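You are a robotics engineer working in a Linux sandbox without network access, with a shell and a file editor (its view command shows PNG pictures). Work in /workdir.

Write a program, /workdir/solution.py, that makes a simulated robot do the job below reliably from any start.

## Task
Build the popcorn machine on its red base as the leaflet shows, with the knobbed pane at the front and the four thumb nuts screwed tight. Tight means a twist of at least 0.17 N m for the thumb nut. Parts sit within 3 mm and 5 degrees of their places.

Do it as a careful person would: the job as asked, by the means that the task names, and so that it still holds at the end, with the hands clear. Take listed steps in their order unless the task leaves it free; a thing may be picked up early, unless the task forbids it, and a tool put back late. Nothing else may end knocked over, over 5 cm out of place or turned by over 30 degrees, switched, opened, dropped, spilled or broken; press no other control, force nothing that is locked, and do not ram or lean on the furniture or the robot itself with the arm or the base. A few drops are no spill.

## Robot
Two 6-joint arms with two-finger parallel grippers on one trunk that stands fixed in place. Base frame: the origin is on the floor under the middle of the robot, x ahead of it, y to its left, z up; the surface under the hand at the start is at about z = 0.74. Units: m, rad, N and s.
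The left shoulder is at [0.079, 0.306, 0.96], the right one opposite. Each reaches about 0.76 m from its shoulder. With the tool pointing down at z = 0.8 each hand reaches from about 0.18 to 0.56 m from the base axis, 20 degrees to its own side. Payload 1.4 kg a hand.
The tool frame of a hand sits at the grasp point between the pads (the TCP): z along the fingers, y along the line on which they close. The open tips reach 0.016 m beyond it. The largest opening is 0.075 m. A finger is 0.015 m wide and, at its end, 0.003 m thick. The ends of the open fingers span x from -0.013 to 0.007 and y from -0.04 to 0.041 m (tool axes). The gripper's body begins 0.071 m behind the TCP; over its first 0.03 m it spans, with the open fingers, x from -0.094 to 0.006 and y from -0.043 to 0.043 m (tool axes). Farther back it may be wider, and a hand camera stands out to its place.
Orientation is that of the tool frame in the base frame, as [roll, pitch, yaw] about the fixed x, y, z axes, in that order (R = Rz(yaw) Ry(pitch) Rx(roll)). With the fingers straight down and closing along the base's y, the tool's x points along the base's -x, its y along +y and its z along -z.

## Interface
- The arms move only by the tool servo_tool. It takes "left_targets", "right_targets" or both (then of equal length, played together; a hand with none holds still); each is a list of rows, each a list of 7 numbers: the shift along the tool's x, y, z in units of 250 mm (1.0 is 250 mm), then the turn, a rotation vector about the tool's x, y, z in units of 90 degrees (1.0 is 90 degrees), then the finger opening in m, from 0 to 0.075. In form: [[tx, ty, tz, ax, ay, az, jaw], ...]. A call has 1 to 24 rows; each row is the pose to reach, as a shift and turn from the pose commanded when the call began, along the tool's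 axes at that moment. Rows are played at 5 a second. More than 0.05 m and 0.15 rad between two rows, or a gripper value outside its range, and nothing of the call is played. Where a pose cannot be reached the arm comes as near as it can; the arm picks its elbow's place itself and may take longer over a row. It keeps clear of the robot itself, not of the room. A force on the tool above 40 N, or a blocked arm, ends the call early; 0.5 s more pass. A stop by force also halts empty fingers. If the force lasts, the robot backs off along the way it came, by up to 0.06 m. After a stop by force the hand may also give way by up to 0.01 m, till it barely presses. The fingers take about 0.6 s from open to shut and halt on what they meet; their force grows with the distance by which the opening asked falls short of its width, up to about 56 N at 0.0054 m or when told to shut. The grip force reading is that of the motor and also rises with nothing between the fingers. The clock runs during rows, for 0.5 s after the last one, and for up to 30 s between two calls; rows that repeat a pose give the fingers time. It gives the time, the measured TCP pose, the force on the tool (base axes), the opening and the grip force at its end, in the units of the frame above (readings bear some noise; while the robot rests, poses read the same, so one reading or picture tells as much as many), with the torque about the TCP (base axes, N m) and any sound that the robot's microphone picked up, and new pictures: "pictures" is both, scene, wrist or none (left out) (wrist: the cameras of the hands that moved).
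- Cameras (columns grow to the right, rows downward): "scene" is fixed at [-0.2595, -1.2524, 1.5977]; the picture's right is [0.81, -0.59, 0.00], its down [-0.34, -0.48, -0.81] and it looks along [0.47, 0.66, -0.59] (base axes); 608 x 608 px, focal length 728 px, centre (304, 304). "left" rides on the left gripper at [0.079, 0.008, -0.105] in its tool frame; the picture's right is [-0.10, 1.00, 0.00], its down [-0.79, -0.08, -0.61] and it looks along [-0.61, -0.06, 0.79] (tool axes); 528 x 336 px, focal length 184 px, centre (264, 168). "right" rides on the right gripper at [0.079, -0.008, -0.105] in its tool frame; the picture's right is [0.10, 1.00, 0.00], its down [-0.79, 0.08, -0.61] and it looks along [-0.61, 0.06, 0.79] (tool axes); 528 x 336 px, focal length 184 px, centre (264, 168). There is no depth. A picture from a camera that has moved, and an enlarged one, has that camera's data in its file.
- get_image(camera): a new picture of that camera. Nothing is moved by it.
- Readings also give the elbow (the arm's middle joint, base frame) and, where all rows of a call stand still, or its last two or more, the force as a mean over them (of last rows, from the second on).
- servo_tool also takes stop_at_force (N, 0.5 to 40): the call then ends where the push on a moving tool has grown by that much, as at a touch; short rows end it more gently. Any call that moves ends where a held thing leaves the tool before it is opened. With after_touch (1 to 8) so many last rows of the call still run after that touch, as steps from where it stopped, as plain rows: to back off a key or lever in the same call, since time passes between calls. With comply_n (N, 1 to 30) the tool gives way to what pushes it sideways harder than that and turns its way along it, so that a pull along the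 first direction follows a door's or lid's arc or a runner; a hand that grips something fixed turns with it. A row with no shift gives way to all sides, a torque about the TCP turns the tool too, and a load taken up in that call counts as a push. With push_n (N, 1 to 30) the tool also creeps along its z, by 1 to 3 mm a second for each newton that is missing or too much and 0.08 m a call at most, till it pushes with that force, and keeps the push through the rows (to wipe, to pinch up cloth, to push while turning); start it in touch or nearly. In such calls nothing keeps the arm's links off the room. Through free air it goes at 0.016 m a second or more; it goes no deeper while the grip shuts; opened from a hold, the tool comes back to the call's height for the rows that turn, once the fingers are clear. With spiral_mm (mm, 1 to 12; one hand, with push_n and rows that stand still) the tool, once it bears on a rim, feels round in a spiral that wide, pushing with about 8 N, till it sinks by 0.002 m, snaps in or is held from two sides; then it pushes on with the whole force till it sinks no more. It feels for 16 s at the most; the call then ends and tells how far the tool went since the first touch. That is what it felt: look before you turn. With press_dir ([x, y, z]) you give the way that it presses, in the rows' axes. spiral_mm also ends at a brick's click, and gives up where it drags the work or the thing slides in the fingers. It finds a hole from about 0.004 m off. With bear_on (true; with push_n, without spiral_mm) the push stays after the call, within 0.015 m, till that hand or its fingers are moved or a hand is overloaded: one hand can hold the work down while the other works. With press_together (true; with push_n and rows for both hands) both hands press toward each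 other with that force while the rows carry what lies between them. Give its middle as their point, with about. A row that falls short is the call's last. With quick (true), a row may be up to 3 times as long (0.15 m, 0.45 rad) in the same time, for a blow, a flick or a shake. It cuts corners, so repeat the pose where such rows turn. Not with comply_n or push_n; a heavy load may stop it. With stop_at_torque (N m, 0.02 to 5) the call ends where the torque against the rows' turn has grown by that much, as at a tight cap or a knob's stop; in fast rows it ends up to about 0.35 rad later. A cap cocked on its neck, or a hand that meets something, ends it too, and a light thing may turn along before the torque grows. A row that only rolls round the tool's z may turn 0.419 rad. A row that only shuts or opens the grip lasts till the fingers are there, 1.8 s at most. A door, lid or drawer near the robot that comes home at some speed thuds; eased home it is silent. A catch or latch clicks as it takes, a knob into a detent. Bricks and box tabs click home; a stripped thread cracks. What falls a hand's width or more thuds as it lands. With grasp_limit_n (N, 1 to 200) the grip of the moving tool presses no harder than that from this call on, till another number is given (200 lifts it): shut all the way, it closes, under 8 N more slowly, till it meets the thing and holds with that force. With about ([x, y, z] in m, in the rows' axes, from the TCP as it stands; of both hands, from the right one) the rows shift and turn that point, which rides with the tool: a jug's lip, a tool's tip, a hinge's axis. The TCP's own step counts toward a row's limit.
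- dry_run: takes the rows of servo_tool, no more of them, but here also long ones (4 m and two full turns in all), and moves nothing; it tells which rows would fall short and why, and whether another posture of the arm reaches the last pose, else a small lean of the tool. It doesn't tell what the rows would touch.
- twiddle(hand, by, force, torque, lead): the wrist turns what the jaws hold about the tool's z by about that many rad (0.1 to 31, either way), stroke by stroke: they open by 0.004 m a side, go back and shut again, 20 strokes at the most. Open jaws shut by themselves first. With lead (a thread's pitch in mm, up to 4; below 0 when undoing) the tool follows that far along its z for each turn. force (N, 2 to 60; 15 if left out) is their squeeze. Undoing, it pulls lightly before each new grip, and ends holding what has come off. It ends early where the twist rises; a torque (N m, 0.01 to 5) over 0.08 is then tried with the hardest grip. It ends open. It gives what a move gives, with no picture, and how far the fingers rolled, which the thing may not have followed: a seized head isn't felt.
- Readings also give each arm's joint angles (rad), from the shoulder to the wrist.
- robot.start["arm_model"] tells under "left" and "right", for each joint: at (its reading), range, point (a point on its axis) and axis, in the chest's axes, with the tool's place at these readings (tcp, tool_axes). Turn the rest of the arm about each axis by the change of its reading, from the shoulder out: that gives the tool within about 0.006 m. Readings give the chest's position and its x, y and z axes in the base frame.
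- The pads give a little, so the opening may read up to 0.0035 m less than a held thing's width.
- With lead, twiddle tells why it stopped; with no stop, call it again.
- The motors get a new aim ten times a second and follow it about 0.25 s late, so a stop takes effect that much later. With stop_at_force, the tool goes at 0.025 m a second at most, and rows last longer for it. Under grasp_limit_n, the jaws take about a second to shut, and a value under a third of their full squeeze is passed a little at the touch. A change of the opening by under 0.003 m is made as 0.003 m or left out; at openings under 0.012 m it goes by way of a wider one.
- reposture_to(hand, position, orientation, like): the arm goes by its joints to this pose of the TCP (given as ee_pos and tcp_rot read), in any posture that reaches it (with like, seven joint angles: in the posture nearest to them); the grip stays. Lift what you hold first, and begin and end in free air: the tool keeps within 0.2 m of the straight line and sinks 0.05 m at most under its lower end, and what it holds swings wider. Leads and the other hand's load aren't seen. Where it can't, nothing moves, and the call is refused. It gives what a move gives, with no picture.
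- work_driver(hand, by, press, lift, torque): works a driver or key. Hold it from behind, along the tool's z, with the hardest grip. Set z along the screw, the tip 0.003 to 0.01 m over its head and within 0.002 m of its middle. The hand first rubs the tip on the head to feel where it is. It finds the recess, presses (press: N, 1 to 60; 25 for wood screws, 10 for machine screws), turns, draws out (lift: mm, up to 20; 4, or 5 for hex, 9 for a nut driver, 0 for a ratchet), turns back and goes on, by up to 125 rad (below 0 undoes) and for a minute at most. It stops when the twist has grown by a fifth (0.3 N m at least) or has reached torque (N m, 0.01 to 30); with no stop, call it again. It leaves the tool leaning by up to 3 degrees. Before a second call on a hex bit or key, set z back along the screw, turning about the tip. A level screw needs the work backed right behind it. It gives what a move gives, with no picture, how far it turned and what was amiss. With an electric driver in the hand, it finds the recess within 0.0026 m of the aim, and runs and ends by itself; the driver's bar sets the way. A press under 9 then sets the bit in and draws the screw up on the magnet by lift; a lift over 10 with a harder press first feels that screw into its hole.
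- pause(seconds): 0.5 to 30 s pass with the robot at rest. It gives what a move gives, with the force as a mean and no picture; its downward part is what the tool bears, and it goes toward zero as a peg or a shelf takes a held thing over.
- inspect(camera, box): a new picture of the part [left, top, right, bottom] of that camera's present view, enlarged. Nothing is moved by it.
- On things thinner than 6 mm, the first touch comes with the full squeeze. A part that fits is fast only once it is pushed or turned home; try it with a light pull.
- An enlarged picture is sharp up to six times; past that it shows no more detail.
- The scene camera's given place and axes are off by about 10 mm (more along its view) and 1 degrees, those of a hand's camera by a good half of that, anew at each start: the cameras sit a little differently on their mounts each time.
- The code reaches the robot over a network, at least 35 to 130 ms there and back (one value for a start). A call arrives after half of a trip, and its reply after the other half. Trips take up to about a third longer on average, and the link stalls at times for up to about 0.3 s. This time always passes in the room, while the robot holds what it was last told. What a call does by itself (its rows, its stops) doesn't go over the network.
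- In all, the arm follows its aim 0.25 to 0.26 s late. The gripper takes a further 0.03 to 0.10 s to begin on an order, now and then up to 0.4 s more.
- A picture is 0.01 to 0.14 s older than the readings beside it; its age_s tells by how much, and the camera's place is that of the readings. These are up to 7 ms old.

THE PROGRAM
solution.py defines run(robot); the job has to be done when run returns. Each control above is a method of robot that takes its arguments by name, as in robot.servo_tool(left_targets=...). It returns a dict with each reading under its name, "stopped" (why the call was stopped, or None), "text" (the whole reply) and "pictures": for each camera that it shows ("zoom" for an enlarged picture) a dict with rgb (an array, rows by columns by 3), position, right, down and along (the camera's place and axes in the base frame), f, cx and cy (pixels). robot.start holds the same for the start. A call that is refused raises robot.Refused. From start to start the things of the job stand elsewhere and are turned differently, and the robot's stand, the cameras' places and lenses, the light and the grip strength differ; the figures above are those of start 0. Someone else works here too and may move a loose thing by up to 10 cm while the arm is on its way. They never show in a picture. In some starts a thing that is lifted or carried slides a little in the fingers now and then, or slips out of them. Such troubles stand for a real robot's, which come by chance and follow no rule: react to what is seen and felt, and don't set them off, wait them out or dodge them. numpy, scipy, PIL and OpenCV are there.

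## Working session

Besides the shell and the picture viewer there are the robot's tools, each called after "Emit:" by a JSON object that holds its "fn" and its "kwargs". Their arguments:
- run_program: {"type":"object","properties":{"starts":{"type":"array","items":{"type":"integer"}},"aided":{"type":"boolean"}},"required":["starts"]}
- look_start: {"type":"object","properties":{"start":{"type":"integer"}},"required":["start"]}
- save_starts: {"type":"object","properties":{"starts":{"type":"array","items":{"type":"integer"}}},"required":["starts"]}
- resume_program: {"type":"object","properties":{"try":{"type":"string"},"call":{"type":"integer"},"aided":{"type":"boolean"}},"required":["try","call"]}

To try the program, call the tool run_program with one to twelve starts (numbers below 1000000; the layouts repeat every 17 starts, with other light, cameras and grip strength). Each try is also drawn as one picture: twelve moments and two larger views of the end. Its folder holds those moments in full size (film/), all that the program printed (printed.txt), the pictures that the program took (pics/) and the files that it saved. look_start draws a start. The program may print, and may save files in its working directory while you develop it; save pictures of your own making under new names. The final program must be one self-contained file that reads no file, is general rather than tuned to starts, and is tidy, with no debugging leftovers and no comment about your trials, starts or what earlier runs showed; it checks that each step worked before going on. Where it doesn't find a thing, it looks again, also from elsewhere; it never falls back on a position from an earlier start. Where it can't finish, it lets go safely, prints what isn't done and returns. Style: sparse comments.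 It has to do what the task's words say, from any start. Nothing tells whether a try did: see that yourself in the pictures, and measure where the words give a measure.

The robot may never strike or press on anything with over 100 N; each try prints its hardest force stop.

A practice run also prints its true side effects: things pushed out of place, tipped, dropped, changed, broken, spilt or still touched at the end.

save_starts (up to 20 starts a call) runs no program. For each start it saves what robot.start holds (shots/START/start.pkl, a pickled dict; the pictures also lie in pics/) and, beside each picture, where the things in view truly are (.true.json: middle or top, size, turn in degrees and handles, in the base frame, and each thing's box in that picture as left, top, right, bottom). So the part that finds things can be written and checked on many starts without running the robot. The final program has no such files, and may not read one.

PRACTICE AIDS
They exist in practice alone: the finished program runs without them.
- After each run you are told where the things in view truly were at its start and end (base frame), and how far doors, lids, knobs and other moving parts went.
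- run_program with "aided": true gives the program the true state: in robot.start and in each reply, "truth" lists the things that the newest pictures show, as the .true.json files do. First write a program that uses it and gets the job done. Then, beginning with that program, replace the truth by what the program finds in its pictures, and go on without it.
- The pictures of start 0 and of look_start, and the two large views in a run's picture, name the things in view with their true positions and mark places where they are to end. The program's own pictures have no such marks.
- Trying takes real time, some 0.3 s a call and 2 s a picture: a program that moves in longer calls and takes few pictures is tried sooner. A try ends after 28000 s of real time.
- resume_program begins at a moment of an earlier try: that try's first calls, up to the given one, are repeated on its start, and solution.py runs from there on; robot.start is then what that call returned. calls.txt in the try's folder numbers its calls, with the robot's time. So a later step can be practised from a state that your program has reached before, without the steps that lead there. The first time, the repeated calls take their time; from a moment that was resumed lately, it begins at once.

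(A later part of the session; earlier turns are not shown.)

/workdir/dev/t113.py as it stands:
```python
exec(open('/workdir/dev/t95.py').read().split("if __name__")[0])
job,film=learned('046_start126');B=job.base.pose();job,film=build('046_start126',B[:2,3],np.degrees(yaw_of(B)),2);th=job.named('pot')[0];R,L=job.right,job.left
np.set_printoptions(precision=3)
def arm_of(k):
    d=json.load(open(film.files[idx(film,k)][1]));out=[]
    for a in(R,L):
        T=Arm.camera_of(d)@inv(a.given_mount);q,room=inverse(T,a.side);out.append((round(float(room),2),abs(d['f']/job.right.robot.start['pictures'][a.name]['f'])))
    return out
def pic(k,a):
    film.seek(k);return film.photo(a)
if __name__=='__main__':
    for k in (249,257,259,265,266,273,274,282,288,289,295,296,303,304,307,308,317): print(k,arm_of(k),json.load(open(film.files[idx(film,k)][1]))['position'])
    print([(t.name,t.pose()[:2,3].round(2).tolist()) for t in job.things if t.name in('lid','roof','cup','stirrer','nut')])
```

```bash
cd /workdir && cat src/80_job*
```

```text
# ---------------------------------------------------------------- the job

ATTEMPTS = 12
SETBACKS = (Trouble, ValueError, IndexError)


def clear_enough(thing, score):
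    """Whether a score from the search means that the thing is there; small parts score low."""
    return score > {'nut': 0.15, 'stirrer': 0.18, 'heater': 0.2}.get(thing.name, 0.25)


class Job(Screwing):
    """Goes through the leaflet, checking each step and recovering from setbacks."""

    def seat(self, goal, depth):
        """Fit the held part at its goal, which lies this far below where it first meets its seat."""
        thing, rim = self.right.held, up(depth) @ goal
        self.approach(rim, depth)
        for attempt in range(4):
            if thing.name == 'post':
                started = self.tuck(rim, attempt)
            elif thing.kind.passable:
                started = self.slot(rim, attempt)
            else:
                aside = 0.0025 * (attempt > 0) * turn(2, 2.1 * attempt + 5 * self.doubt) @ X
                over = up(-0.004) @ self.hover(pose(aside + 0.004 * Z) @ rim)
                started = not self.mates or self.settle(over, 0.003)
            if started and self.sink(pose(self.lean(goal[:3, 3]) * (thing.name != 'roof')) @ goal, 1 if thing.kind.level > 0.06 else 4):
                return
            self.bear(between(self.where(), up(0.008) @ rim, 4 + int(depth / 0.01)))
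        raise Trouble('the %s did not go in' % thing.name)

    def misfit(self, thing, goal):
        """How far a part on the base is from its goal; under 1 will do."""
        middle = thing.shape.hull[:, 2].max() / 2 * Z
        shift = (apply(thing.local, middle) - apply(goal, middle) - self.lean(apply(goal, middle))) @ goal[:3, :3]
        askew = wrap(yaw_of(inv(goal) @ thing.local), thing.shape.period) if thing.shape.period and thing.name != 'stirrer' else 0
        play = (7, 4.5) if thing.kind.passable else {'lid': 2.7, 'nut': 7}.get(thing.name, 4.5)
        return max(norm(shift[:2] / play) / MM, shift[2] / (0.003 if self.mates or thing.name == 'post' else 0.002), -shift[2] / 0.005,
                   norm(thing.local[:2, 2]) / (0.02 if thing.name == 'pan' else 0.09), abs(askew) / (0.2 if thing.name == 'post' else 0.07))

    def sits(self, thing, goal):
        """Whether a part has come to rest at its goal; before saying no, both cameras look again from new places."""
        for again in (False, True):
            for arm in (self.right, self.left) * again:
                self.rest(self.left)
                self.view(arm, thing, thing.points()[::6], 0.2)
            try:
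                self.sight(thing)
            except Lost:
                if again:
                    raise
                continue
            log('PLACED', thing.name, diff(thing.local, goal) * 1000, round(self.misfit(thing, goal), 2))
            if self.misfit(thing, goal) < 1:
                return True
        return False

    def install(self, thing, goal, depth):
        if thing.name == 'nut':
            if thing.carrier is not self.base or not thing.turns or norm(diff(thing.local, goal)[:2]) > 0.008:
                self.fetch(thing, turned(up(0.005) @ goal, 0), depth, self.stroke_costs(goal))
                self.start_nut(goal, depth)
            self.tighten(thing, goal)
        elif thing.carrier is not self.base or self.misfit(thing, goal) > 1:
            goal = self.fetch(thing, turned(goal, thing.shape.period), depth)
            self.seat(goal, depth)
            self.let_go(self.right, self.base)
        if thing.turns < RUN_DOWN and not self.sits(thing, goal):
            raise Trouble('the %s does not sit right' % thing.name)
        thing.fitted, thing.goal = True, goal
        thing.local = pose((thing.local - goal)[:3, 3] * (1, 1, 0) * (thing.name in ('roof', 'nut'))) @ goal
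        self.rest(self.left)

    def back_off(self):
        for arm in sorted((self.left, self.right), key=lambda arm: bool(arm.held)):
            arm.sag = 0 * arm.sag
            for _ in range(6 if arm.held else 2):
                if self.clearance(arm, arm.q, arm.gap, load=arm.held and (arm.held, arm.held.local))[0] > (0.018 if arm.held else 0.012):
                    break
                arm.line(up(0.03) @ arm.pose() if arm.held else arm.pose() @ up(-0.03))

    def nearest_first(self, place):
        return sorted((self.left, self.right), key=lambda arm: norm(place - shoulder(arm.side)))

    def confirm(self, thing, T):
        """Take a close look at a loose thing that may be at T, and see how it lies; False if it is not there."""
        before = thing.carrier, thing.local
        thing.put(T)
        for arm in self.nearest_first(T[:3, 3]):
            try:
                self.view(arm, thing, thing.points()[::6], 0.16)
            except Trouble:
                continue
            picture = arm.close_up(thing.points(0.025))
            shot('posture_%d' % Spy.n, picture)
            score, seen_at = Survey(self, [picture]).locate(thing)
            shown = clear_enough(thing, score) and thing.distance(apply(seen_at, thing.shape.hull)).min() < 0.005
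            thing.put(seen_at if shown else T)
            if self.leans(thing):
                shown = self.look(arm, thing) or shown
            if shown:
                return True
            self.rest(arm)
            break
        thing.carrier, thing.local = before
        return False

    def look_about(self, thing, pictures):
        """Look for a thing close to where it is thought to be, with each camera in turn."""
        place = thing.pose()[:3, 3]
        if thing.carrier is None:
            place = np.r_[place[:2], self.table]
        for arm in self.nearest_first(place):
            try:
                self.view(arm, thing, around(place + 0.05 * Z, 0.03), 0.28)
            except Trouble:
                continue
            pictures.append(arm.close_up(around(place, 0.13)))
            shot('lost_%d' % Spy.n, pictures[-1])
            shown = self.look(arm, thing, 2 * NUDGED)
            self.rest(arm)
            if shown and thing.name in TUMBLERS and thing.carrier is None:
                self.confirm(thing, thing.pose())
            if shown:
                return True
        return False

    def search(self, thing):
        """Look for a thing where it was, where it was taken from, round about there, then all over the table."""
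        before, pictures, wrong = (thing.carrier, thing.local), [], []
        arms = self.nearest_first(thing.pose()[:3, 3])
        for arm in arms:
            self.rest(arm)
            arm.jaw = arm.jaw if arm.held else OPEN
        if self.look_about(thing, pictures):
            return
        if norm(diff(thing.home, thing.pose())[:3]) > 0.01:
            thing.put(thing.home)
            if self.look_about(thing, pictures):
                return
            thing.carrier, thing.local = before
        for shift in (None, 0, 0.15):
            for arm in arms * (shift is not None):
                pictures += self.sweep(arm, shift)
                self.rest(arm)
            for _ in range(2):
                score, T = Survey(self, pictures, 0.45 if shift is None else 1).locate(thing, wrong)
                if clear_enough(thing, score) and T[2, 2] > 0.9 and thing.name not in TUMBLERS:
                    return thing.put(T)
                if score < 0.07 or thing.kind.passable:
                    break
                if self.confirm(thing, T):
                    return
                wrong.append(Thing('wrong place', thing.shape, T))
        raise Trouble('the %s was not found again' % thing.name)

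    def refind(self, thing):
        if isinstance(thing.carrier, Arm):
            self.travel(thing.carrier, thing.carrier.joints(up(0.02) @ thing.carrier.pose())[0])
            return
        if thing.dropped:
            below = thing.standing(thing.pose(), self.table)
            thing.local, thing.dropped = thing.home if norm((below - thing.home)[:2, 3]) < 0.02 else below, False
        # A part that has fallen against the base drops back once that is drawn away.
        if self.doubt > 0.3 and not self.drags and self.base in self.touching(thing):
            self.bring_base()
        self.search(thing)
        for other in (*self.touching(thing), thing):
            if self.touching(other):
                self.confirm(other, other.pose())
                log('heap', other.name, other.pose()[:3, 3] * 1000, other.pose()[2, 2])

    def persist(self, action, *arguments):
        """Carry a step through, getting clear and looking again whenever it fails."""
        lost = None
        for attempt in range(ATTEMPTS):
            self.doubt = min(0.2 * attempt, 0.8)
            try:
                if attempt:
                    self.back_off()
                if lost:
                    self.refind(lost)
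                    lost = None
                return action(*arguments)
            except (*SETBACKS, self.right.robot.Refused) as trouble:
                log('TROUBLE', trouble, where_from(self))
                print('Setback:', trouble)
                lost, last = getattr(trouble, 'thing', lost), trouble
        raise Trouble(last)

    def steps(self):
        """The leaflet's steps: part, its place on the base (mm), its turn, and how deep it goes in (mm)."""
        for name, z, depth in (('pan', -4, 58.5), ('heater', -0.8, 55), ('pot', 20.5, 34), ('stirrer', 24.6, 30), ('lid', 64.5, 4)):
            if min(self.take_costs(arm, self.named(name)[0]).min() for arm in (self.left, self.right)) == np.inf:
                self.persist(self.bring_base)
            yield name, (0, 0, z), 0, depth
        self.persist(self.bring_base)
        self.persist(self.keep_in_reach, self.named('roof')[0], up(0.13), 0.017)
        sockets = sorted(SOCKETS, key=lambda at: -norm(apply(self.base.pose(), np.r_[at, 0] * MM) - shoulder(-1)))
        yield from (('post', (*at, -27), 0, 27) for at in sockets)
        yield from (('narrow pane', (way * sockets[0][0], 0, 0), PI / 2, 130) for way in (1, -1))
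        yield from (('wide pane', (0, 65, 0), 0, 130), ('knobbed pane', (0, -65, 0), 0, 130), ('roof', (0, 0, 130), 0, 17))
        yield from (('nut', (*at, 138), 0, 9) for at in sockets)
        yield from (('cup', (0, 36, 119.7), 0, 18.3), ('sign', (0, -10, 143), 0, 15))

    def step(self, name, at, yaw, depth):
        thing = min((thing for thing in self.named(name) if not thing.fitted),
                    key=lambda thing: (name == 'nut' and min(self.take_costs(self.right, thing).min(), self.take_costs(self.left, thing).min() + 1),
                                       thing.pose()[0, 3]))
        goal = upright(np.array(at) * MM, yaw)
        self.mates = [mate for mate in self.things if mate.fitted and mate.name in WOBBLE
                      and mate.distance(apply(self.base.pose() @ goal, thing.shape.hull)).min() < 0.011]
        if name == 'nut':
            self.mates = [*self.named('roof'), Thing('stud', stud_shape(), goal, self.base)]
        self.persist(self.install, thing, goal, depth * MM)

    def put_back(self, arm):
        """Set a held thing down where it was taken, or failing that on whatever is below it."""
        if arm.held and self.doubt < 0.3:
            self.rest(self.other(arm))
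            self.set_down(arm, arm.held.home)
        elif arm.held:
            arm.line(up(self.table - arm.held.points()[:, 2].min()) @ arm.pose(), 0.005, stop_at_force=8)
            self.let_go(arm)

    def withdraw(self):
        """Put down whatever is still held and take both hands away."""
        for action in (self.put_back, self.rest):
            for arm in (self.left, self.right):
                try:
                    self.persist(action, arm)
                except Trouble as trouble:
                    print('While withdrawing:', trouble)


def run(robot):
    job = Job(robot)
    try:
        job.learn()
        for step in job.steps():
            job.step(*step)
    except (*SETBACKS, robot.Refused) as trouble:
        print('Stopped:', trouble)
    job.withdraw()
    left = [thing.name for thing in job.things if thing.kind and not thing.fitted and thing.name != 'base']
    if left or not job.named('nut'):
        print('Not done:', ', '.join(left) or 'everything')
    else:
        print('The popcorn machine is built.')
```

```bash
cd /workdir && cat src/62_search*
```

```text
# ---------------------------------------------------------------- finding things on the table

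CELL = 0.0025
AREA = np.array([(0.16, -0.84), (0.86, 0.54)])
LYING = spread_of((10, 10, 1.5), (6, 6, 150))
TUMBLED = spread_of((10, 10, 2), (80, 80, 200))
ROUGH = spread_of((20, 20, 15), (40, 40, 150))
SQUAT = ('pan', 'heater', 'pot', 'stirrer', 'lid', 'roof')


def table_grey(pictures, table):
    points = grid(np.arange(0.3, 0.7, 0.01), np.arange(-0.6, 0.4, 0.01), [table]).T
    colours = np.concatenate([p.sample(p.project(points)[None])[0][p.shows(points, hand_screen(p))] for p in pictures])
    return np.median(colours[np.ptp(colours, axis=1) < 0.35 * colours.max(1)], 0)


class Survey:
    """Pictures of the table, seen as maps of edges and colours at any height."""

    def __init__(self, world, pictures, reach=np.inf):
        self.world, self.pictures, self.reach, self.maps = world, pictures, reach, {}
        for picture in pictures:
            picture.place()
        self.cells = np.stack(np.meshgrid(*(np.arange(*span, CELL) for span in AREA.T), indexing='ij'), -1)

    def map(self, level):
        if level not in self.maps:
            points = np.dstack([self.cells, np.full(self.cells.shape[:2], self.world.table + level)])
            total, weights = np.zeros((*points.shape[:2], 2 + len(COLOURS))), 1e-6
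            for picture in self.pictures:
                coarse = points[::4, ::4]
                seen = picture.shows(coarse.reshape(-1, 3), hand_screen(picture)).reshape(coarse.shape[:2])
                seen = cv2.resize(cv2.erode(np.uint8(seen), np.ones((2, 2))), points.shape[1::-1], interpolation=cv2.INTER_NEAREST)
                pixels, far = picture.project(points), norm(points - picture.T[:3, 3], axis=-1)
                weight = np.float32(seen * (far < self.reach) / far ** 4)[..., None]
                total = total + weight * np.dstack([edge_field(picture.sample(pixels), 1), colour_scores(picture, pixels)])
                weights = weights + weight
            self.maps[level] = np.float32(total / weights)
        return self.maps[level]

    def propose(self, shape, level, count):
        """Upright poses at which the shape's edges and colours at that level fit the map best."""
        lines = shape.lines[(abs(shape.lines[..., 2] - level) < 0.0035).all(1)]
        lengths = norm(lines[:, 1] - lines[:, 0], axis=1)
        index = np.repeat(np.arange(len(lines)), 1 + (lengths / CELL).astype(int))
        share = (np.arange(len(index)) - np.searchsorted(index, index) + 0.5) / np.bincount(index)[index]
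        points = lines[index, 0] + share[:, None] * (lines[index, 1] - lines[index, 0])
        spots = shape.spots[abs(shape.spots[:, 2] - level) < 0.022]
        radius = norm(np.r_[points, spots[:, :3]][:, :2], axis=1).max()
        half, layers = int(radius / CELL) + 2, self.map(level)
        best, best_yaw = np.full(layers.shape[:2], -1.0), np.zeros(layers.shape[:2])
        for yaw in np.arange(0, shape.period + 1e-6, min(0.2, 0.009 / radius)):
            R, kernel = turn(2, yaw), np.zeros((2 * half + 1, 2 * half + 1, layers.shape[2]), np.float32)
            along = unit(lines[index, 1] - lines[index, 0]) @ R.T
            i, j = (np.round((points @ R.T)[:, :2] / CELL).astype(int) + half).T
            np.add.at(kernel[..., :2], (i, j), doubled(along * (1, -1, 0)) * 2 / len(points))
            i, j = (np.round((spots[:, :3] @ R.T)[:, :2] / CELL).astype(int) + half).T
            np.add.at(kernel, (i, j, 2 + spots[:, 3].astype(int)), 1 / len(spots))
            response = sum(cv2.filter2D(layers[..., k], -1, kernel[..., k], borderType=cv2.BORDER_CONSTANT)
                           for k in range(layers.shape[2]) if kernel[..., k].any())
            best_yaw[response > best] = yaw
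            best = np.maximum(best, response)
        return [upright((*self.cells[i, j], self.world.table), best_yaw[i, j]) for j, i in peaks_of(best, count, 9) if best[i, j] > 0]

    def judge(self, shape, T, thing=None, spread=LYING, count=3):
        """The pose fitted in the pictures that show the place best, and how well it looks there."""
        points, ranked = apply(T, shape.hull[::max(1, len(shape.hull) // 40)]), []
        for picture in self.pictures:
            if picture.shows(points).mean() > 0.4:
                screens = hand_screen(picture) + self.world.screens(picture.arm, thing)
                ranked.append((picture.shows(points, screens).mean() ** 2 / norm(picture.T[:3, 3] - T[:3, 3]), picture, screens))
        results = []
        for worth, picture, screens in sorted(ranked, key=lambda item: -item[0])[:count]:
            view = (shape, picture, screens)
            fitted, score = fit([view], T, spread, 50 if spread is ROUGH else 12)[:2]
            results.append((score * colour_match(view, fitted), worth, fitted))
        if not results:
            return 0.0, T
        score = np.average([r[0] for r in results], weights=[r[1] + 1e-6 for r in results])
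        return score, max(results, key=lambda r: r[0] * r[1])[2]

    def vacant(self, T, height, others):
        """Whether none of the others stands at this place or fills it at this height."""
        return all(other.distance(apply(T, [height * Z]))[0] > 0.004 and norm((other.pose() - T)[:2, 3]) > 0.012 * bool(other.kind) for other in others)

    def find(self, kind, spread=LYING, thing=None, fall=None, hints=(), avoid=()):
        """The likeliest place where a thing of this kind stands, or lies after a fall, as (score, pose)."""
        found, rest = [], pose(kind.floor * Z) if fall is None else fall
        outline = Shape(2 * PI if abs(rest[2, 2]) < 0.9 else kind.shape.period).add(kind.shape, rest)
        long = fall is not None and kind.level > 0.1
        turns = 1 if outline.period < 2 * PI else 2 if long or fall is None else 6
        others = [other for other in (*self.world.things, *avoid) if other is not thing]
        # A part that was dropped may have come to rest on a low one.
        lifts = (0, 0.004, 0.008) if thing and thing.name in SQUAT and fall is None else (0,)
        level = kind.level if fall is None else min(outline.hull[:, 2].max() - 0.003, 2 * kind.level)
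        low = outline.hull[:, 2].min()
        for T in [*hints, *self.propose(outline, level, 30)]:
            lift = next((lift for lift in lifts if self.vacant(T, low + 0.008 + 0.02 * long + lift, others)), None)
            if len(found) < 5 * turns and lift is not None and (low < 0.01 or not self.vacant(T, low - 0.01, others)):
                found += [self.judge(kind.shape, T @ upright(lift * Z, 2 * PI * k / turns) @ rest, thing, spread) for k in range(turns)]
        return max(found, key=lambda r: r[0], default=(0.0, np.eye(4)))

    def locate(self, thing, avoid=()):
        """Where and how a thing most likely is, as (score, pose)."""
        found = [self.find(thing.kind, TUMBLED if thing.name in SQUAT else LYING, thing, avoid=avoid)]
        hints = upright((*found[0][1][:2, 3], self.world.table), np.array([0, PI / 6])) if thing.kind.level < 0.1 else ()
        falls = thing.kind.falls + [pose(RACK_TOP * Z) @ fall for fall in thing.kind.falls if thing.name == 'post']
        found += [self.find(thing.kind, TUMBLED, thing, fall, hints, avoid) for fall in falls]
        if thing.lies():
            found.append(self.judge(thing.shape, thing.pose(), thing, TUMBLED))
        log('locate', thing.name, [(round(score, 2), diff(T, thing.pose())[:3] * 1000) for score, T in found])
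        # A nut that is upside down shows all the edges of an upright one, and more.
        score, T = max(found, key=lambda r: r[0] * (1.2 if thing.name == 'nut' and r[1][2, 2] < -0.9 else 1))
        if thing.name in SQUAT and T[2, 2] > 0.95 and not self.world.touching(thing, T):
            T = self.judge(thing.shape, thing.standing(T, self.world.table), thing)[1]
        if thing.name == 'post' and T[2, 2] < 0.5:
            stud, ends = stud_shape(z=15.4, h=17), (T, T @ about(thing.kind.level / 2 * Z, PI * X))
            T = max(ends, key=lambda end: self.judge(stud, end @ pose(thing.kind.level * Z), thing, spread_of(1.5, 10))[0])
        return score, T
```

```bash
cd /workdir && cat dev/t95.py && cat dev/t114.py && cat dev/t117.py && ls | head -50; ls -d */048* tries/048* 2>/dev/null | head -20
```

```text
exec(open('/workdir/dev/replay.py').read())
def build(run,base,yaw,upto):
    job,film=learned(run);B=upright((*base,job.table+BASE_TOP),np.radians(yaw));job.base.put(B)
    steps=[('pan',(0,0,-4),0),('heater',(0,0,-.8),0),('pot',(0,0,20.5),0),('stirrer',(0,0,24.6),0),('lid',(0,0,64.5),0)]+[('post',(*a,-27),0) for a in SOCKETS]+[('narrow pane',(w*80,0,0),PI/2) for w in(1,-1)]+[('wide pane',(0,65,0),0),('knobbed pane',(0,-65,0),0),('roof',(0,0,130),0)]+[('nut',(*a,138),0) for a in SOCKETS]+[('cup',(0,36,119.7),0)]
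    for n,at,y in steps[:upto]:
        t=next(t for t in job.named(n) if not t.fitted);t.carrier=job.base;t.local=t.goal=upright(np.array(at)*MM,y);t.fitted=True
    return job,film
def hold(job,th,T):
    a=job.right;g=inv(T)@a.pose();th.grip=th.kind.grips[norm(diff(th.kind.grips,g)*(1,1,1,.1,.1,.1),axis=1).argmin()];th.carrier=a;th.local=inv(th.grip);a.held=th;a.gap=th.kind.width;a.jaw=0
    print('grip',th.grip[:3,3]*1000,np.degrees(np.arccos(-th.grip[2,2])),diff(g,th.grip)*1000)
def idx(film,k): return next(i for i,(n,_) in enumerate(film.files) if n==k)
if __name__=='__main__':
    job,film=build('043_start115',(.413,-.330),40,13);th=job.named('roof')[0];goal=up(.13);R,L=job.right,job.left
    print('offset',R.offset*1000,R.give*1000,R.shift*1000,L.offset*1000,job.table)
    job.mates=job.named('post')
    R.q=film.pose(R,idx(film,1306));hold(job,th,job.base.pose()@up(.032)@goal)
    for k in(1302,1306,1311,1316,1330,1346,1350,1357,1362,1376,1382,1387,1400,1405,1412,1419,1433,1438,1443,1468,1486,1505,1524,1543,1563,1582):
        film.seek(k);R.q=film.pose(R,film.i)
        if k in(1302,1346) or k>1450: job.look(R,th);tag='look '
        else:
            L.q=film.pose(L,film.i+2);n=len(OVER);job.sight(th);tag='sight'
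        print(k,tag,'at',diff(job.where(),goal)*1000,'hand',diff(inv(th.grip),th.local)*1000,'base',job.base.pose()[:3,3]*1000,'%.1f'%np.degrees(yaw_of(job.base.pose())),'q',np.degrees(R.q).round())
        if tag=='sight': print('       ',' '.join('%s %.2f'%(o[0][:4]+o[0][-1],o[4]) for o in OVER[n:]),'leans',[(job.lean(apply(m.goal,.174*Z))[:2]*1000).round(1).tolist() for m in job.mates])
exec(open('/workdir/dev/t113.py').read().rsplit('if __name__',1)[0])
job.doubt=.2;th.home=th.pose();VERB[0]=0
def rest():
    for a in(R,L): a.q=a.first;a.gap=.075
def show(tag,T): print(tag,apply(T,.025*Z),round(np.degrees(np.arccos(T[2,2]))),T[:3,2])
for ks in([(257,R)],[(257,R),(265,L)],[(288,R),(295,L)]):
    rest();P=[pic(k,a) for k,a in ks];rest()
    for reach in(.45,):
        sc,T=Survey(job,P,reach).locate(th);show('%d %.2f'%(ks[-1][0],sc),T)
for k in(259,274,282,289,369,375):
  for xy in((.672,-.295),(.69,-.30),(.655,-.27)):
    rest();th.put(upright((*xy,job.table),0));film.seek(k);R.q=film.pose(R,film.i);t=time.time();ok=job.look(R,th);show('look %d %s %s %.2f %.1fs'%(k,job.leans(th),ok,OVER[-1][4],time.time()-t),th.pose())
exec(open('/workdir/dev/t95.py').read().split("if __name__")[0])
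job,film=learned('048_start136');th=job.named('nut')[0];R,L=job.right,job.left
for t in list(job.things):
    if t.kind and t is not th and t is not job.base: job.things.remove(t)
job.things.remove(job.base)
np.set_printoptions(precision=3)
for a,b,c,d in((1133,1141,1145,1147),(1166,1174,1178,1180),(1226,1233,1237,1239),(1284,1292,1296,1299),(1381,1389,1393,1396)):
    film.seek(a);R.gap=.075;P=film.photo(R);th.put(np.eye(4));sc,T=Survey(job,[P],.4).locate(th);th.put(T);th.home=T
    film.seek(b);R.q=film.pose(R,film.i);R.gap=.043;ok=job.look(R,th);T=th.pose()
    print(a,round(sc,2),ok,T[:3,3],round(np.degrees(np.arccos(T[2,2]))),'tool',R.pose()[:3,3],R.pose()[:3,2])
    R.q=film.pose(R,idx(film,c));R.gap=.024;th.put(up(.04)@T,R);th.grip=inv(th.local);R.held=th
    for k in(c,c,d):
        film.seek(k);R.q=film.pose(R,film.i);ok=job.look(R,th);T=th.pose()
        print('   ',k,ok,'%.2f'%OVER[-1][4],'nut',apply(T,.009*Z),round(np.degrees(np.arccos(T[2,2]))),T[:3,2],'tool',R.pose()[:3,2],'in tool',apply(th.local,.009*Z)*1000,np.degrees(R.q).round())
    R.held=None;th.carrier=None
__pycache__
build.sh
dev
final.py
pics
runs
shots
solution.py
src
src_bak12
src_bak13
src_bak14
src_bak15
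src_bak16
src_bak17
src_bak18
src_bak19
src_bak20
src_bak21
src_bak22
start0
tmp
runs/048_start136
runs/048_start137
runs/048_start138
runs/048_start139
runs/048_start140
runs/048_start141
runs/048_start142
runs/048_start143
runs/048_start144
runs/048_start145
runs/048_start146
runs/048_start147
```

```bash
cd /workdir && cat src/74_handling* src/50_world*
```

```text
# ---------------------------------------------------------------- looking, picking up and putting down

STEADY = spread_of(3, 4)
NUDGED = spread_of((6, 6, 2), (6, 6, 80))
PERCHED = spread_of((6, 6, 5), (90, 90, 80))
GRIPPED = spread_of((4, 0.8, 4), (12, 80, 12))
LIFT, BACK = 0.04, 0.055


def up(height):
    return pose(np.asarray(height)[..., None] * Z)


def spun(angle):
    return upright((0, 0, 0), angle)


def turned(T, period):
    """All poses that are as good as T for a shape with this symmetry."""
    return T @ spun(np.arange(0, 2 * PI - 1e-6, period or PI / 12))


def around(point, size):
    return point + grid(*[(-size, size)] * 3).T


def in_hand(thing):
    """Where a held thing is expected, centred and square between the pads, and how far it may be from there."""
    hand, pinch = thing.carrier.pose(), thing.local @ thing.grip
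    T = hand @ pose(-pinch[1, 3] * Y) @ about(pinch[:3, 3], np.cross(pinch[:3, 1], Y)) @ thing.local
    carry = lever(T[:3, 3] - hand[:3, 3]) @ np.kron(np.eye(2), hand[:3, :3])
    return T, carry @ GRIPPED @ carry.T + spread_of(0, (0, 0, 150 * (thing.name == 'stirrer')))


def slips(thing):
    """The pose in which a held thing was gripped, and those to which it may have slid or swung between the pads."""
    hand = thing.carrier.pose()
    slid = [up(-drop) @ about(hand[:3, 3], swing * hand[:3, 1]) @ in_hand(thing)[0]
            for swing in (0, 0.2, -0.2, 0.45, -0.45) for drop in (0.008, 0.016, 0.024, 0.034) if drop < thing.shape.hull[:, 2].max() / 2]
    return [hand @ inv(thing.grip), *slid]


def edge_on(thing, eyes):
    """How much too flat an angle these eyes have on a plate, to make it out."""
    ways = unit(apply(inv(thing.pose()), eyes) - thing.shape.hull.mean(0))
    return (0.55 - abs(ways[..., 1])).clip(0) * bool(thing.kind and thing.kind.passable)


def cheapest(costs, count):
    return np.unravel_index(np.argsort(costs, None)[:min(count, np.isfinite(costs).sum())], costs.shape)


def taking(T, grips):
    at = T @ grips
    return np.stack([at @ up(-BACK), at @ up(-BACK / 2), at, up(LIFT) @ at], -3)


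def giving(T, grips, depth):
    at = T @ grips
    return np.stack([up(depth + 0.02) @ at, up(depth / 2) @ at, at, at @ up(-0.035)], -3)


class Handling(Scene):
    """Looks at single parts, picks them up and lets them go."""

    def match(self, views, prior, spread, others=(), least=0.38, plain=1.0):
        """The best fit near the prior, or else near other poses; None if it scores too low, or under plain in the wrong colours."""
        best, bar = None, -1
        starts = [prior, prior, *nudge(prior, self.random.multivariate_normal(np.zeros(6), spread, 3)), *others]
        for k, T in enumerate(starts):
            found = fit(views, T, spread, 50) if k else fit(views, T, spread / 4, 20)
            worth = merit(found, prior if k < 5 else T, spread) - 0.04 * (k > 0) - 0.04 * (k >= 5)
            if worth > bar and found[1] > least and (found[1] > plain or colour_match(views[0], found[0]) > 0.1):
                best, bar = found, worth
            if k and best and best[1] > 0.62:
                break
        seen(views, (best or found)[0], prior, best[1] if best else 0)
        return best

    def blind(self, arm, thing):
        return edge_on(thing, (arm.pose() @ arm.mount)[:3, 3]) > 0.33

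    def touching(self, thing, T=None):
        """The things on or against which a low, loose part may have fallen."""
        if thing.carrier or thing.name not in (*SQUAT, 'nut', 'cup'):
            return []
        points = apply(thing.pose() if T is None else T, thing.shape.hull)
        return [other for other in self.things if other is not thing and other.distance(points).min() < 0.008]

    def leans(self, thing):
        return self.doubt > 0 and not thing.lies() and bool(self.touching(thing))

    def perches(self, thing):
        """Poses, near its present one, in which a part rests level or aslant on the things that it touches."""
        T, hull = thing.pose(), thing.shape.hull
        props = self.touching(thing)
        heading, tilt = np.c_[[0, 0], grid(degrees(0, 315, 45), (0.2, 0.35) + (0.6, 0.85) * (self.base in props))]
        poses = about(apply(T, thing.kind.level * Z), turn(2, heading) @ X * tilt[:, None]) @ upright(T[:3, 3], yaw_of(T))
        poses = up(self.table - apply(poses, hull)[..., 2].min(1))[:, None] @ up(np.arange(0, 0.05, 0.002)) @ poses[:, None]
        free = np.min([other.distance(apply(poses, hull)).min(-1) for other in props], 0) > -0.002
        return poses[np.arange(len(poses)), free.argmax(1)]

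    def look(self, arm, thing, spread=NUDGED):
        """Move the thing's estimate to where the arm's camera shows it; False if it does not."""
        if self.blind(arm, thing):
            return False
        pictures, prior, others = [arm.close_up(thing.points(0.015))], thing.pose(), ()
        least = 0.3 if thing.carrier is None and (thing.kind.passable or thing.lies()) else 0.38
        if isinstance(thing.carrier, Arm):
            prior, spread = in_hand(thing)
            spread, others = spread + (arm is not thing.carrier) * 2 * STEADY, slips(thing)
        elif self.leans(thing):
            spread, others, least = spread + PERCHED, self.perches(thing), 0.34
        found = self.match(self.views(thing.shape, pictures, thing), prior, spread, others, least)
        if found and self.leans(thing) and apply(found[0], thing.shape.hull)[:, 2].min() < self.table - 0.007:
            return False
        if found:
            thing.put(found[0], thing.carrier)
        return bool(found)

    def view(self, arm, thing, points, distance=0.24, across=0 * Z, ahead=()):
        """Take the camera to where it looks down on points of a thing, across a given line and out of the other arm's way."""
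        draw, target, screens = self.random.uniform, points.mean(0), self.screens(arm, thing)
        pitch, far = draw(-0.4, 1.0, 3000), draw(0.95, 2.0, 3000) ** 2
        T = viewpoints(arm, target, far * distance, bearing(arm, target) + draw(-1.2, 1.2, 3000), pitch, draw(-0.8, 0.8, 3000))
        q, eyes = arm.joints(T)[0], (T @ arm.mount)[:, :3, 3]
        costs = 0.5 * (self.effort(arm, T[:, None]) + pitch) + 0.2 * norm(q - arm.q, axis=1) + 1.5 * far
        costs += 2 * (unit(eyes - target) @ across) ** 2 + 6 * edge_on(thing, eyes + thing.points().mean(0) - target)
        (ranked,), best = cheapest(costs, 3000), []
        while len(ranked) and len(best) < 60:
            some, ranked = ranked[:100], ranked[100:]
            balls = arm.balls(q[some], arm.jaw)
            room = np.min([self.apart(arm, *balls, theirs) for theirs in (self.other(arm).q, *ahead)], 0)
            best += list(some[(self.clearance(arm, q[some], arm.jaw) > 0.035) & (room > 0.055)])
        if not best:
            raise Trouble('no view for the %s arm' % arm.name)
        hidden = np.array([1 - unhidden(points, eye, screens).mean() for eye in eyes[best]])
        k = np.argmin(costs[best] + 3 * hidden + draw(0, self.doubt, len(best)))
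        log('view', arm.name, *(round(float(v[k]), 2) for v in (far[best] * distance, pitch[best], hidden, edge_on(thing, eyes[best]))))
        self.travel(arm, q[best[k]])

    def effort(self, arm, tools):
        """How awkward each run of tool poses is; infinite if out of reach."""
        q, room = arm.joints(tools)
        room = room.min(-1)
        return np.where(room > 0.03, 0.05 / room.clip(0.01) + 0.08 * (q[..., 4:] ** 2).sum(-1).mean(-1), np.inf)

    def crowding(self, arm, tools, jaw, skip=(), extra=()):
        """A cost for each run of tool poses that passes close to things; infinite if the hand would touch."""
        q, least = arm.joints(tools)[0], np.zeros(0)
        if len(q):
            least = self.clearance(arm, q.reshape(-1, 6), jaw, skip, partner=False, extra=extra).reshape(q.shape[:-1]).min(-1)
        return np.where(least > 0.0002, 0.002 / (least.clip(0) + 0.003), np.inf)

    def grasp(self, arm, thing, grip):
        """Close the hand on a thing, with the tool at this pose in the thing's frame."""
        kind = thing.kind
        arm.jaw = kind.opening
        near = inv(grip) @ up(0.018) @ grip if thing is self.base else up(-0.018)
        stages = (up(-BACK), NUDGED), (near, STEADY + NUDGED / 16)
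        if kind.passable:
            self.view(arm, thing, thing.points()[::6], 0.2)
            if not self.look(arm, thing, NUDGED + spread_of(0, 15)):
                raise Lost(thing)
        self.travel(arm, arm.joints(thing.pose() @ grip @ up(-BACK))[0])
        for standoff, spread in stages:
            arm.reach(thing.pose() @ grip @ standoff, 0.004)
            if kind.passable:
                continue
            before = thing.pose()
            if not self.look(arm, thing, spread):
                arm.line(before @ grip @ up(-BACK))
                raise Lost(thing)
            if norm(diff(thing.pose() @ grip, before @ grip)[:3]) > 0.003:
                arm.reach(thing.pose() @ grip @ standoff, 0.004)
        arm.reach(thing.pose() @ grip, 0.0025, 0.006)
        arm.grip(0, 6, grasp_limit_n=kind.squeeze)
        log('gap', thing.name, round(arm.gap * 1000, 1))
        if not kind.least < arm.gap < kind.width + 0.004:
            arm.grip(kind.opening)
            arm.line(arm.pose() @ up(-BACK))
            raise Lost(thing)
        thing.put(thing.pose(), arm)
        thing.grip, arm.held = grip, thing
        thing.put(in_hand(thing)[0], arm)

    def check_hold(self, arm):
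        """See how the thing lies in the hand; True if it has shifted there."""
        thing, before = arm.held, arm.held.pose()
        self.look(arm, thing)
        return norm(diff(thing.pose(), before)[:3]) > 0.005

    def pick(self, arm, thing, grip, lift=LIFT):
        """Grasp a thing and lift it; where it sticks fast, it is let go again."""
        self.rest(self.other(arm))
        if arm.held is thing:
            return
        carrier = thing.carrier
        self.grasp(arm, thing, grip)
        thing.home = thing.pose()
        for _ in range(3):
            try:
                arm.reach(up(lift) @ thing.home @ inv(thing.local), 0.005)
            except Trouble:
                if not arm.held or (thing.pose() - thing.home)[2, 3] > 0.025:
                    raise
                arm.line(thing.home @ inv(thing.local), 0.004)
                self.let_go(arm, carrier)
                raise Lost(thing)
            if not self.check_hold(arm):
                break

    def let_go(self, arm, carrier=None, slack=0.01, back=0.035):
        thing = arm.held
        if thing.carrier is arm:
            thing.put(thing.pose(), carrier)
        arm.held, arm.sag = None, 0 * arm.sag
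        arm.send([arm.q] * 4, arm.gap + slack)
        arm.line(arm.pose() @ up(-back))

    def set_down(self, arm, T):
        thing = arm.held
        self.travel(arm, arm.joints(up(LIFT) @ T @ inv(thing.local))[0])
        self.check_hold(arm)
        arm.reach(up(0.01) @ T @ inv(thing.local), 0.003)
        arm.line(up(-0.002) @ T @ inv(thing.local), 0.004, force=-1.5 * Z, at=thing.local[:3, 3])
        self.let_go(arm, slack=0.02, back=BACK)
        thing.put(pose((thing.pose() - T)[:3, 3] * (1, 1, 0)) @ T)


# ---------------------------------------------------------------- things and free paths

class Thing:
    """A part, whose pose is kept relative to what carries it: the table, a hand or the base."""

    def __init__(self, name, shape, T, carrier=None):
        self.name, self.shape, self.carrier, self.local = name, shape, carrier, T
        self.kind, self.grip, self.goal, self.home = None, None, T, T
        self.fitted = self.dropped = False
        self.turns = 0.0

    def pose(self):
        return self.local if self.carrier is None else self.carrier.pose() @ self.local

    def put(self, T, carrier=None):
        self.carrier, self.local = carrier, T if carrier is None else inv(carrier.pose()) @ T

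    def lies(self):
        return (self.home if isinstance(self.carrier, Arm) else self.pose())[2, 2] < 0.6

    def foot(self):
        return self.shape.hull[self.shape.hull[:, 2] < 0.006]

    def standing(self, T, table):
        return upright((*T[:2, 3], table + self.kind.floor), yaw_of(T))

    def points(self, margin=0.0):
        return (apply(self.pose(), self.shape.hull)[:, None] + np.r_[np.eye(3), -np.eye(3)] * margin).reshape(-1, 3)

    def distance(self, points, T=None, within=0.1):
        local = apply(inv(self.pose() if T is None else T), points.reshape(-1, 3))
        hull = self.shape.hull
        out = norm(np.maximum(np.maximum(hull.min(0) - local, local - hull.max(0)), 0), axis=1)
        near = out < within
        out[near] = np.maximum(self.shape.distance(local[near]), np.where(out[near] > 0, out[near], -1))
        return out.reshape(points.shape[:-1])


BODY = [Thing('crossbar', Shape().block(310, 860, 760, 852), np.eye(4)), Thing('mast', Shape().drum(70, 852, 70, 1600, (-40, 0)), np.eye(4))]
BODY += [Thing('shoulder', Shape().drum(110, 852, 110, 1010, (60, 300 * side)), np.eye(4)) for side in (-1, 1)]


class World:
    """Both arms and all known things; plans free paths among them."""

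    def __init__(self, robot):
        self.left, self.right = Arm(robot, 'left'), Arm(robot, 'right')
        self.table, self.things, self.mates, self.doubt = 0.74, [], [], 0.0
        self.random = np.random.default_rng(0)

    def other(self, arm):
        return self.left if arm is self.right else self.right

    def clearance(self, arm, q, jaw, skip=(), load=None, partner=True, extra=()):
        """Least distance from the arm, and from a load (thing, pose in the tool), to everything else."""
        q = np.atleast_2d(q)
        centres, radii = arm.balls(q, jaw)
        own = np.arange(len(radii)) >= len(radii) - len(ARM_BALLS)
        if load:
            points = apply(arm.pose(q) @ load[1], load[0].shape.hull)
            centres = np.concatenate([centres, points], 1)
            radii, own = np.r_[radii, np.zeros(points.shape[1])], np.r_[own, np.zeros(points.shape[1], bool)]
            skip = (*skip, load[0])
        least = (centres[..., 2] - radii).min(1) - self.table
        for part in BODY:
            least = np.minimum(least, (part.distance(centres[:, ~own]) - (radii + 0.012 * (radii != CAMERA * MM))[~own]).min(1))
        for thing in (*self.things, *extra):
            if thing not in skip:
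                least = np.minimum(least, (thing.distance(centres) - radii).min(1))
        return np.minimum(least, self.apart(arm, centres, radii + 0.018 * own, self.other(arm).q) - 0.005) if partner else least

    def apart(self, arm, centres, radii, q):
        """How far sets of spheres are from the other arm at these joint angles."""
        other, least = self.other(arm), np.full(len(centres), 0.15)
        theirs, sizes = other.balls(q, other.gap)
        sizes[-len(ARM_BALLS):] += 0.018
        near = norm(centres[:, ::4, None] - theirs[::4], axis=-1).min((1, 2)) < 0.3
        least[near] = (norm(centres[near, :, None] - theirs, axis=-1) - radii[:, None] - sizes).min((1, 2), initial=1)
        return least

    def route(self, arm, goal, margin=0.025):
        """Joint waypoints to the goal through free air, by growing a tree from either end."""
        load, jaw, draw = arm.held and (arm.held, arm.held.local), max(arm.gap, arm.jaw), self.random
        ends = np.array([arm.q, goal])
        at_ends, folded = self.clearance(arm, ends, jaw, load=load), max(foldback(ends, arm.side).max() + 0.1, 0)

        def span(a, b):
            return norm((a - b) * (0.45, 0.4, 0.35, 0.22, 0.18, 0.13), axis=-1)

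        def advance(a, b):
            """The share of the way from a to b that is free."""
            shares = np.linspace(0, 1, 3 + int(span(a, b) / 0.012))
            for stride in (4, 1):
                q = a + shares[::stride, None] * (b - a)
                need = np.minimum(margin, (at_ends - 0.002 + 6 * margin * span(q[:, None], ends)).min(1))
                blocked = np.flatnonzero((self.clearance(arm, q, jaw, load=load) < need) | (foldback(q, arm.side) > folded))
                shares = shares[:max(blocked[0] * stride - 1, 1)] if len(blocked) else shares
            return shares[-1]

        def grow(tree, target):
            path = min(tree, key=lambda path: span(path[-1], target))
            share = advance(path[-1], target)
            if share == 1 or share * span(path[-1], target) > 0.02:
                tree.append(path + [path[-1] + share * (target - path[-1])])
            return share == 1

        trees = [[arm.q]], [[goal]]
        if advance(*ends) == 1:
            return [goal]
        for k in range(160):
            mine, scatter = trees[k % 2], min(0.1 + k / 120, 0.6)
            if k % 4 < 2:
                lift, back = ((0, 0.05), (0.06, 0), (0.04, 0.04), (0.12, 0), (0, 0.1), (0.12, 0.05))[k // 4 % 6]
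                T = arm.pose(mine[draw.integers(len(mine))][-1])
                target = arm.joints(pose(lift * Z) @ T @ pose(-back * Z))[0]
            else:
                target = arm.q + draw.random() * (goal - arm.q) + scatter * draw.normal((0, -1, 0, -1, 0, 0))
            grow(mine, target.clip(np.maximum(LOW + 0.06, (-9, -9, 0.5, -9, -9, -9)), HIGH - 0.06))
            if grow(trees[1 - k % 2], mine[-1][-1]):
                rest, path = trees[0][-1] + trees[1][-1][-2::-1], []
                while len(rest) > 1:
                    rest = next((rest[j:] for j in range(len(rest) - 1, 1, -1) if advance(rest[0], rest[j]) == 1), rest[1:])
                    path.append(rest[0])
                return path
        if margin > 0.008:
            return self.route(arm, goal, margin / 2)
        raise Trouble('no free way for the %s arm' % arm.name)

    def travel(self, arm, goal):
        if not arm.glide(self.route(arm, goal), 0.7 if arm.held else 1.0):
            raise Trouble('the %s arm was stopped on its way' % arm.name)

    def screens(self, arm, *things):
        """What may hide these things from the arm's camera, apart from its own hand."""
        out = [(other.shape, other.pose(), 0.001) for other in self.things if other not in things and len(other.shape.lines)]
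        return out + [(hand_solids(self.other(arm).gap), self.other(arm).pose(), 0.003)]

    def views(self, shape, pictures, *things):
        return [(shape, picture, hand_screen(picture, 0.0015) + self.screens(picture.arm, *things)) for picture in pictures]
```

```bash
cd /workdir && cat runs/048_start138/printed.txt | head -40; ls runs/048_start138 runs/048_start138/film; ls runs/048_start138/pics | wc -l; cat dev/n.py dev/p.py; cat dev/t113.py; cat dev/replay.py
```

```text
Setback: the pot is not where it was
Setback: the pot is not where it was
Setback: the lid is not where it was
Setback: the lid was not found again
Setback: the lid was not found again
Setback: the lid was not found again
Setback: the lid was not found again
Setback: the lid was not found again
Setback: the lid was not found again
Setback: the lid was not found again
Setback: the lid was not found again
Setback: the lid was not found again
Stopped: the lid was not found again
Not done: sign, knobbed pane, narrow pane, narrow pane, wide pane, post, post, post, post, roof, lid, pot, cup, stirrer, nut, nut, nut, nut
runs/048_start138:
calls.txt
film
film.png
pics
printed.txt
solution.py

runs/048_start138/film:
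00_0s.png
01_49s.png
02_102s.png
03_173s.png
04_273s.png
05_426s.png
06_658s.png
07_856s.png
08_1058s.png
09_1241s.png
10_1527s.png
11_1873s.png
1106
# picture numbers vs. call numbers: python dev/n.py RUN t0 t1
import sys,glob,os
run,a,b=sys.argv[1],float(sys.argv[2]),float(sys.argv[3])
calls=[l.split() for l in open('/workdir/runs/%s/calls.txt'%run) if 'inspect' in l]
fs=sorted(int(os.path.basename(f).split('_')[0]) for f in glob.glob('/workdir/runs/%s/pics/*_zoom.json'%run))
print(len(calls),len(fs),' '.join('%d:%s'%(k,c[1]) for k,c in zip(fs,calls) if a<=float(c[1])<=b))
# montage of a run's pictures: python dev/p.py RUN from to [step] [cols]
import sys,glob,cv2,numpy as np,os
run,a,b=sys.argv[1],int(sys.argv[2]),int(sys.argv[3]);step=int(sys.argv[4]) if len(sys.argv)>4 else 1;cols=int(sys.argv[5]) if len(sys.argv)>5 else 4
t={int(l.split()[0]):l.split()[1] for l in open('/workdir/runs/%s/calls.txt'%run)}
fs=sorted((int(os.path.basename(f).split('_')[0]),f) for f in glob.glob('/workdir/runs/%s/pics/*.png'%run))
fs=[x for x in fs if a<=x[0]<=b][::step];W=1560//cols;H=W*336//528;ims=[]
for k,f in fs:
    im=cv2.resize(cv2.imread(f),(W,H),interpolation=cv2.INTER_AREA);cv2.putText(im,'%d %ss'%(k,t.get(k-1,'')),(3,16),0,.55,(0,255,255),2);ims.append(im)
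ims+=[0*ims[0]]*(-len(ims)%cols)
cv2.imwrite('/workdir/tmp/x.png',np.vstack([np.hstack(ims[i:i+cols]) for i in range(0,len(ims),cols)]));print(len(fs))
exec(open('/workdir/dev/t95.py').read().split("if __name__")[0])
job,film=learned('046_start126');B=job.base.pose();job,film=build('046_start126',B[:2,3],np.degrees(yaw_of(B)),2);th=job.named('pot')[0];R,L=job.right,job.left
np.set_printoptions(precision=3)
def arm_of(k):
    d=json.load(open(film.files[idx(film,k)][1]));out=[]
    for a in(R,L):
        T=Arm.camera_of(d)@inv(a.given_mount);q,room=inverse(T,a.side);out.append((round(float(room),2),abs(d['f']/job.right.robot.start['pictures'][a.name]['f'])))
    return out
def pic(k,a):
    film.seek(k);return film.photo(a)
if __name__=='__main__':
    for k in (249,257,259,265,266,273,274,282,288,289,295,296,303,304,307,308,317): print(k,arm_of(k),json.load(open(film.files[idx(film,k)][1]))['position'])
    print([(t.name,t.pose()[:2,3].round(2).tolist()) for t in job.things if t.name in('lid','roof','cup','stirrer','nut')])
# offline replay of a tidy run's pictures
exec(open('/workdir/dev/fake.py').read())
import json,os
np.set_printoptions(precision=1,suppress=True,linewidth=220)
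class Spy: n=0
VERB=[0];OVER=[]
def log(*a):
    if VERB[0]: print(*a)
def shot(*a): pass
def seen(views,T,prior,score):
    name=next((n for n,k in KINDS.items() if k.shape is views[0][0]),'frame')+'/'+views[0][1].arm.name[0]
    log('     fit',len(OVER),name,'%.2f'%score,'%.2f'%colour_match(views[0],T),diff(T,prior)*1000);OVER.append((name,views,T,prior,score))
def overlay(ks,cols=2,which=2):
    ims=[]
    for k in ks:
        for v in OVER[k][1]:
            im=draw(v,OVER[k][which])[::-1,::-1,::-1].copy();cv2.putText(im,'%d %s %.2f'%(k,OVER[k][0],OVER[k][4]),(3,16),0,.55,(0,255,255),2);ims.append(im)
    ims+=[0*ims[0]]*(-len(ims)%cols);cv2.imwrite('/workdir/tmp/x.png',np.vstack([np.hstack(ims[i:i+cols]) for i in range(0,len(ims),cols)]))
class Film:
    def __init__(s,run):
        s.files=sorted((int(os.path.basename(f).split('_')[0]),f) for f in glob.glob('/workdir/runs/%s/pics/*_zoom.json'%run));s.i=0
    def seek(s,k): s.i=next(i for i,(n,_) in enumerate(s.files) if n>=k)
    def data(s,i):
        f=s.files[i][1];d=json.load(open(f));d['rgb']=cv2.imread(f[:-4]+'png')[...,::-1].copy();return d
    def pose(s,arm,i): return inverse(Arm.camera_of(json.load(open(s.files[i][1])))@inv(arm.given_mount),arm.side)[0]
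    def photo(s,arm):
        d=s.data(s.i);arm.q=s.pose(arm,s.i);s.i+=1;return Picture(d,arm)
def bind(job,film):
    for a in(job.left,job.right):
        a.photo=lambda box=None,a=a:film.photo(a)
        def grip(jaw,rows=4,a=a,**k): a.jaw=a.gap=jaw
        a.grip=grip
    def travel(arm,q): arm.q=q
    job.travel=travel
def learned(run):
    k=int(run.split('start')[-1]);f='/workdir/tmp/cal_%s.pkl'%run;film=Film(run)
    start=pickle.load(open('/workdir/shots/%d/start.pkl'%k,'rb'));job=Job(types.SimpleNamespace(start=start,Refused=KeyError))
    if os.path.exists(f):
        arms,things,rest=pickle.load(open(f,'rb'));vars(job).update(rest)
        for a,d in zip((job.left,job.right),arms): vars(a).update(d)
        for n,T,sh in things:
            if sh is None: job.add(n,T)
            else: S=Shape();vars(S).update(sh);job.things.append(Thing(n,S,T))
        job.base=job.named('base')[0];bind(job,film)
    else:
        bind(job,film);job.learn()
        pickle.dump(([{k:getattr(a,k) for k in('offset','mount','give','shift','grey')} for a in(job.left,job.right)],[(t.name,t.local,None if t.kind else vars(t.shape)) for t in job.things],dict(table=job.table,table_edge=job.table_edge,table_side=job.table_side)),open(f,'wb'))
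    return job,film
```

```bash
cd /workdir && python dev/n.py 048_start138 200 700; python dev/p.py 048_start138 215 330 4 5
```

```text
550 550 164:203.6 169:206.9 170:207.0 171:207.1 172:207.1 174:209.5 175:209.6 176:209.7 177:209.7 188:229.8 189:229.9 190:229.9 191:230.0 199:245.3 202:248.2 206:253.6 211:265.2 214:267.6 215:267.6 216:267.7 217:267.8 219:270.2 220:270.3 221:270.4 222:270.4 229:282.2 230:282.3 231:282.4 232:282.5 239:295.7 243:299.4 249:305.9 251:307.0 259:321.0 260:321.1 267:335.9 268:336.0 275:351.1 276:351.4 284:365.1 289:373.8 294:382.4 295:382.5 302:395.2 303:395.3 310:408.9 315:417.3 316:417.7 322:426.2 323:426.3 326:428.9 327:428.9 330:431.9 331:432.0 334:434.6 335:434.7 338:437.7 339:437.8 342:440.4 343:440.5 348:448.6 350:448.7 353:451.3 354:451.4 357:454.6 358:454.6 361:457.3 362:457.3 367:467.1 373:476.9 378:484.4 379:484.5 382:487.1 383:487.1 386:490.2 387:490.2 390:492.8 391:492.9 394:495.9 395:496.0 399:498.6 400:498.7 405:506.8 406:506.9 409:509.5 410:509.6 413:512.8 414:512.9 417:515.5 418:515.5 425:529.6 426:530.0 432:544.8 433:545.2 438:554.8 439:554.9 446:568.2 447:568.3 453:582.3 459:591.3 464:598.6 465:598.7 468:601.3 469:601.4 472:604.4 473:604.5 476:607.1 477:607.1 480:610.1 481:610.2 484:612.9 485:613.0 490:621.1 491:621.2 495:623.8 496:623.9 499:627.1 500:627.2 503:629.8 504:629.8 509:640.2 514:650.6 520:658.6 521:658.6 524:661.2 525:661.3 528:664.3 529:664.4 532:667.0 533:667.1 536:670.1 537:670.2 540:672.8 541:672.8 546:681.0 547:681.1 550:683.7 551:683.8 554:687.0 555:687.0 558:689.6 559:689.7
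9
```

View /workdir/tmp/x.png

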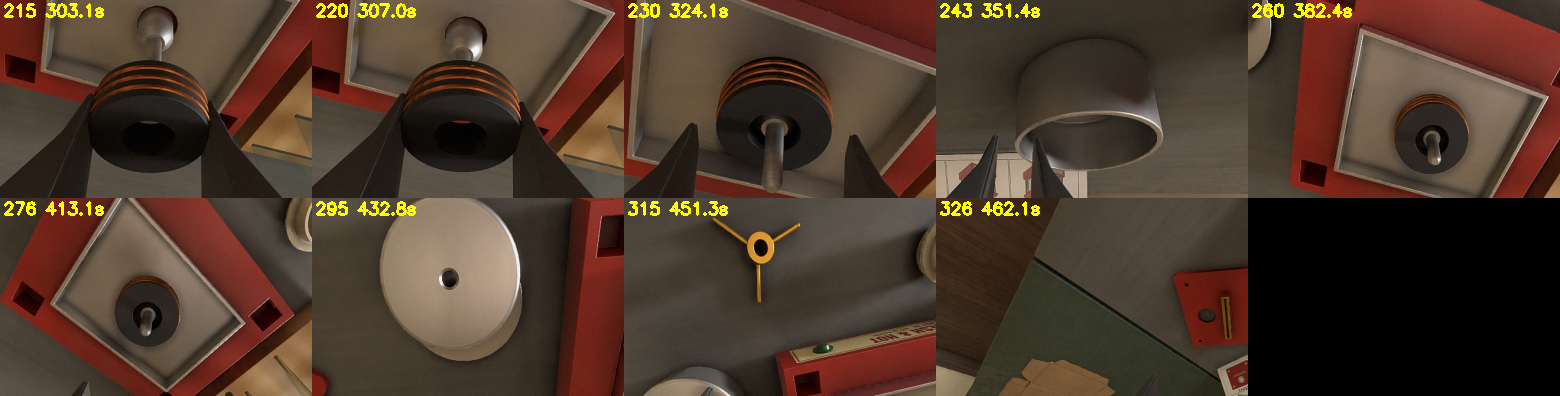

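```bash
cd /workdir && python dev/p.py 048_start138 239 323 1 5; sed -n 225,265p runs/048_start138/calls.txt | cut -c1-200
```

```text
21
225 317.6 s reposture_to
226 320.9 s servo_tool
227 321.0 s inspect
228 321.1 s inspect
229 324.1 s reposture_to
230 327.5 s servo_tool
231 328.4 s reposture_to
232 333.9 s servo_tool
233 335.9 s servo_tool
234 335.9 s inspect
235 336.0 s inspect
236 338.7 s reposture_to
237 344.1 s servo_tool
238 346.1 s servo_tool
239 347.1 s reposture_to
240 351.0 s servo_tool
241 351.1 s inspect
242 351.4 s inspect
243 354.8 s reposture_to
244 358.6 s servo_tool
245 360.2 s reposture_to
246 363.4 s servo_tool
247 364.1 s reposture_to
248 365.1 s servo_tool
249 365.1 s inspect
250 368.8 s servo_tool
251 372.0 s servo_tool
252 372.8 s reposture_to
253 373.7 s servo_tool
254 373.8 s inspect
255 375.1 s servo_tool
256 378.7 s servo_tool
257 379.6 s reposture_to
258 382.3 s servo_tool
259 382.4 s inspect
260 382.5 s inspect
261 383.5 s reposture_to
262 386.3 s servo_tool
263 387.2 s reposture_to
264 392.6 s servo_tool
265 395.2 s servo_tool
```

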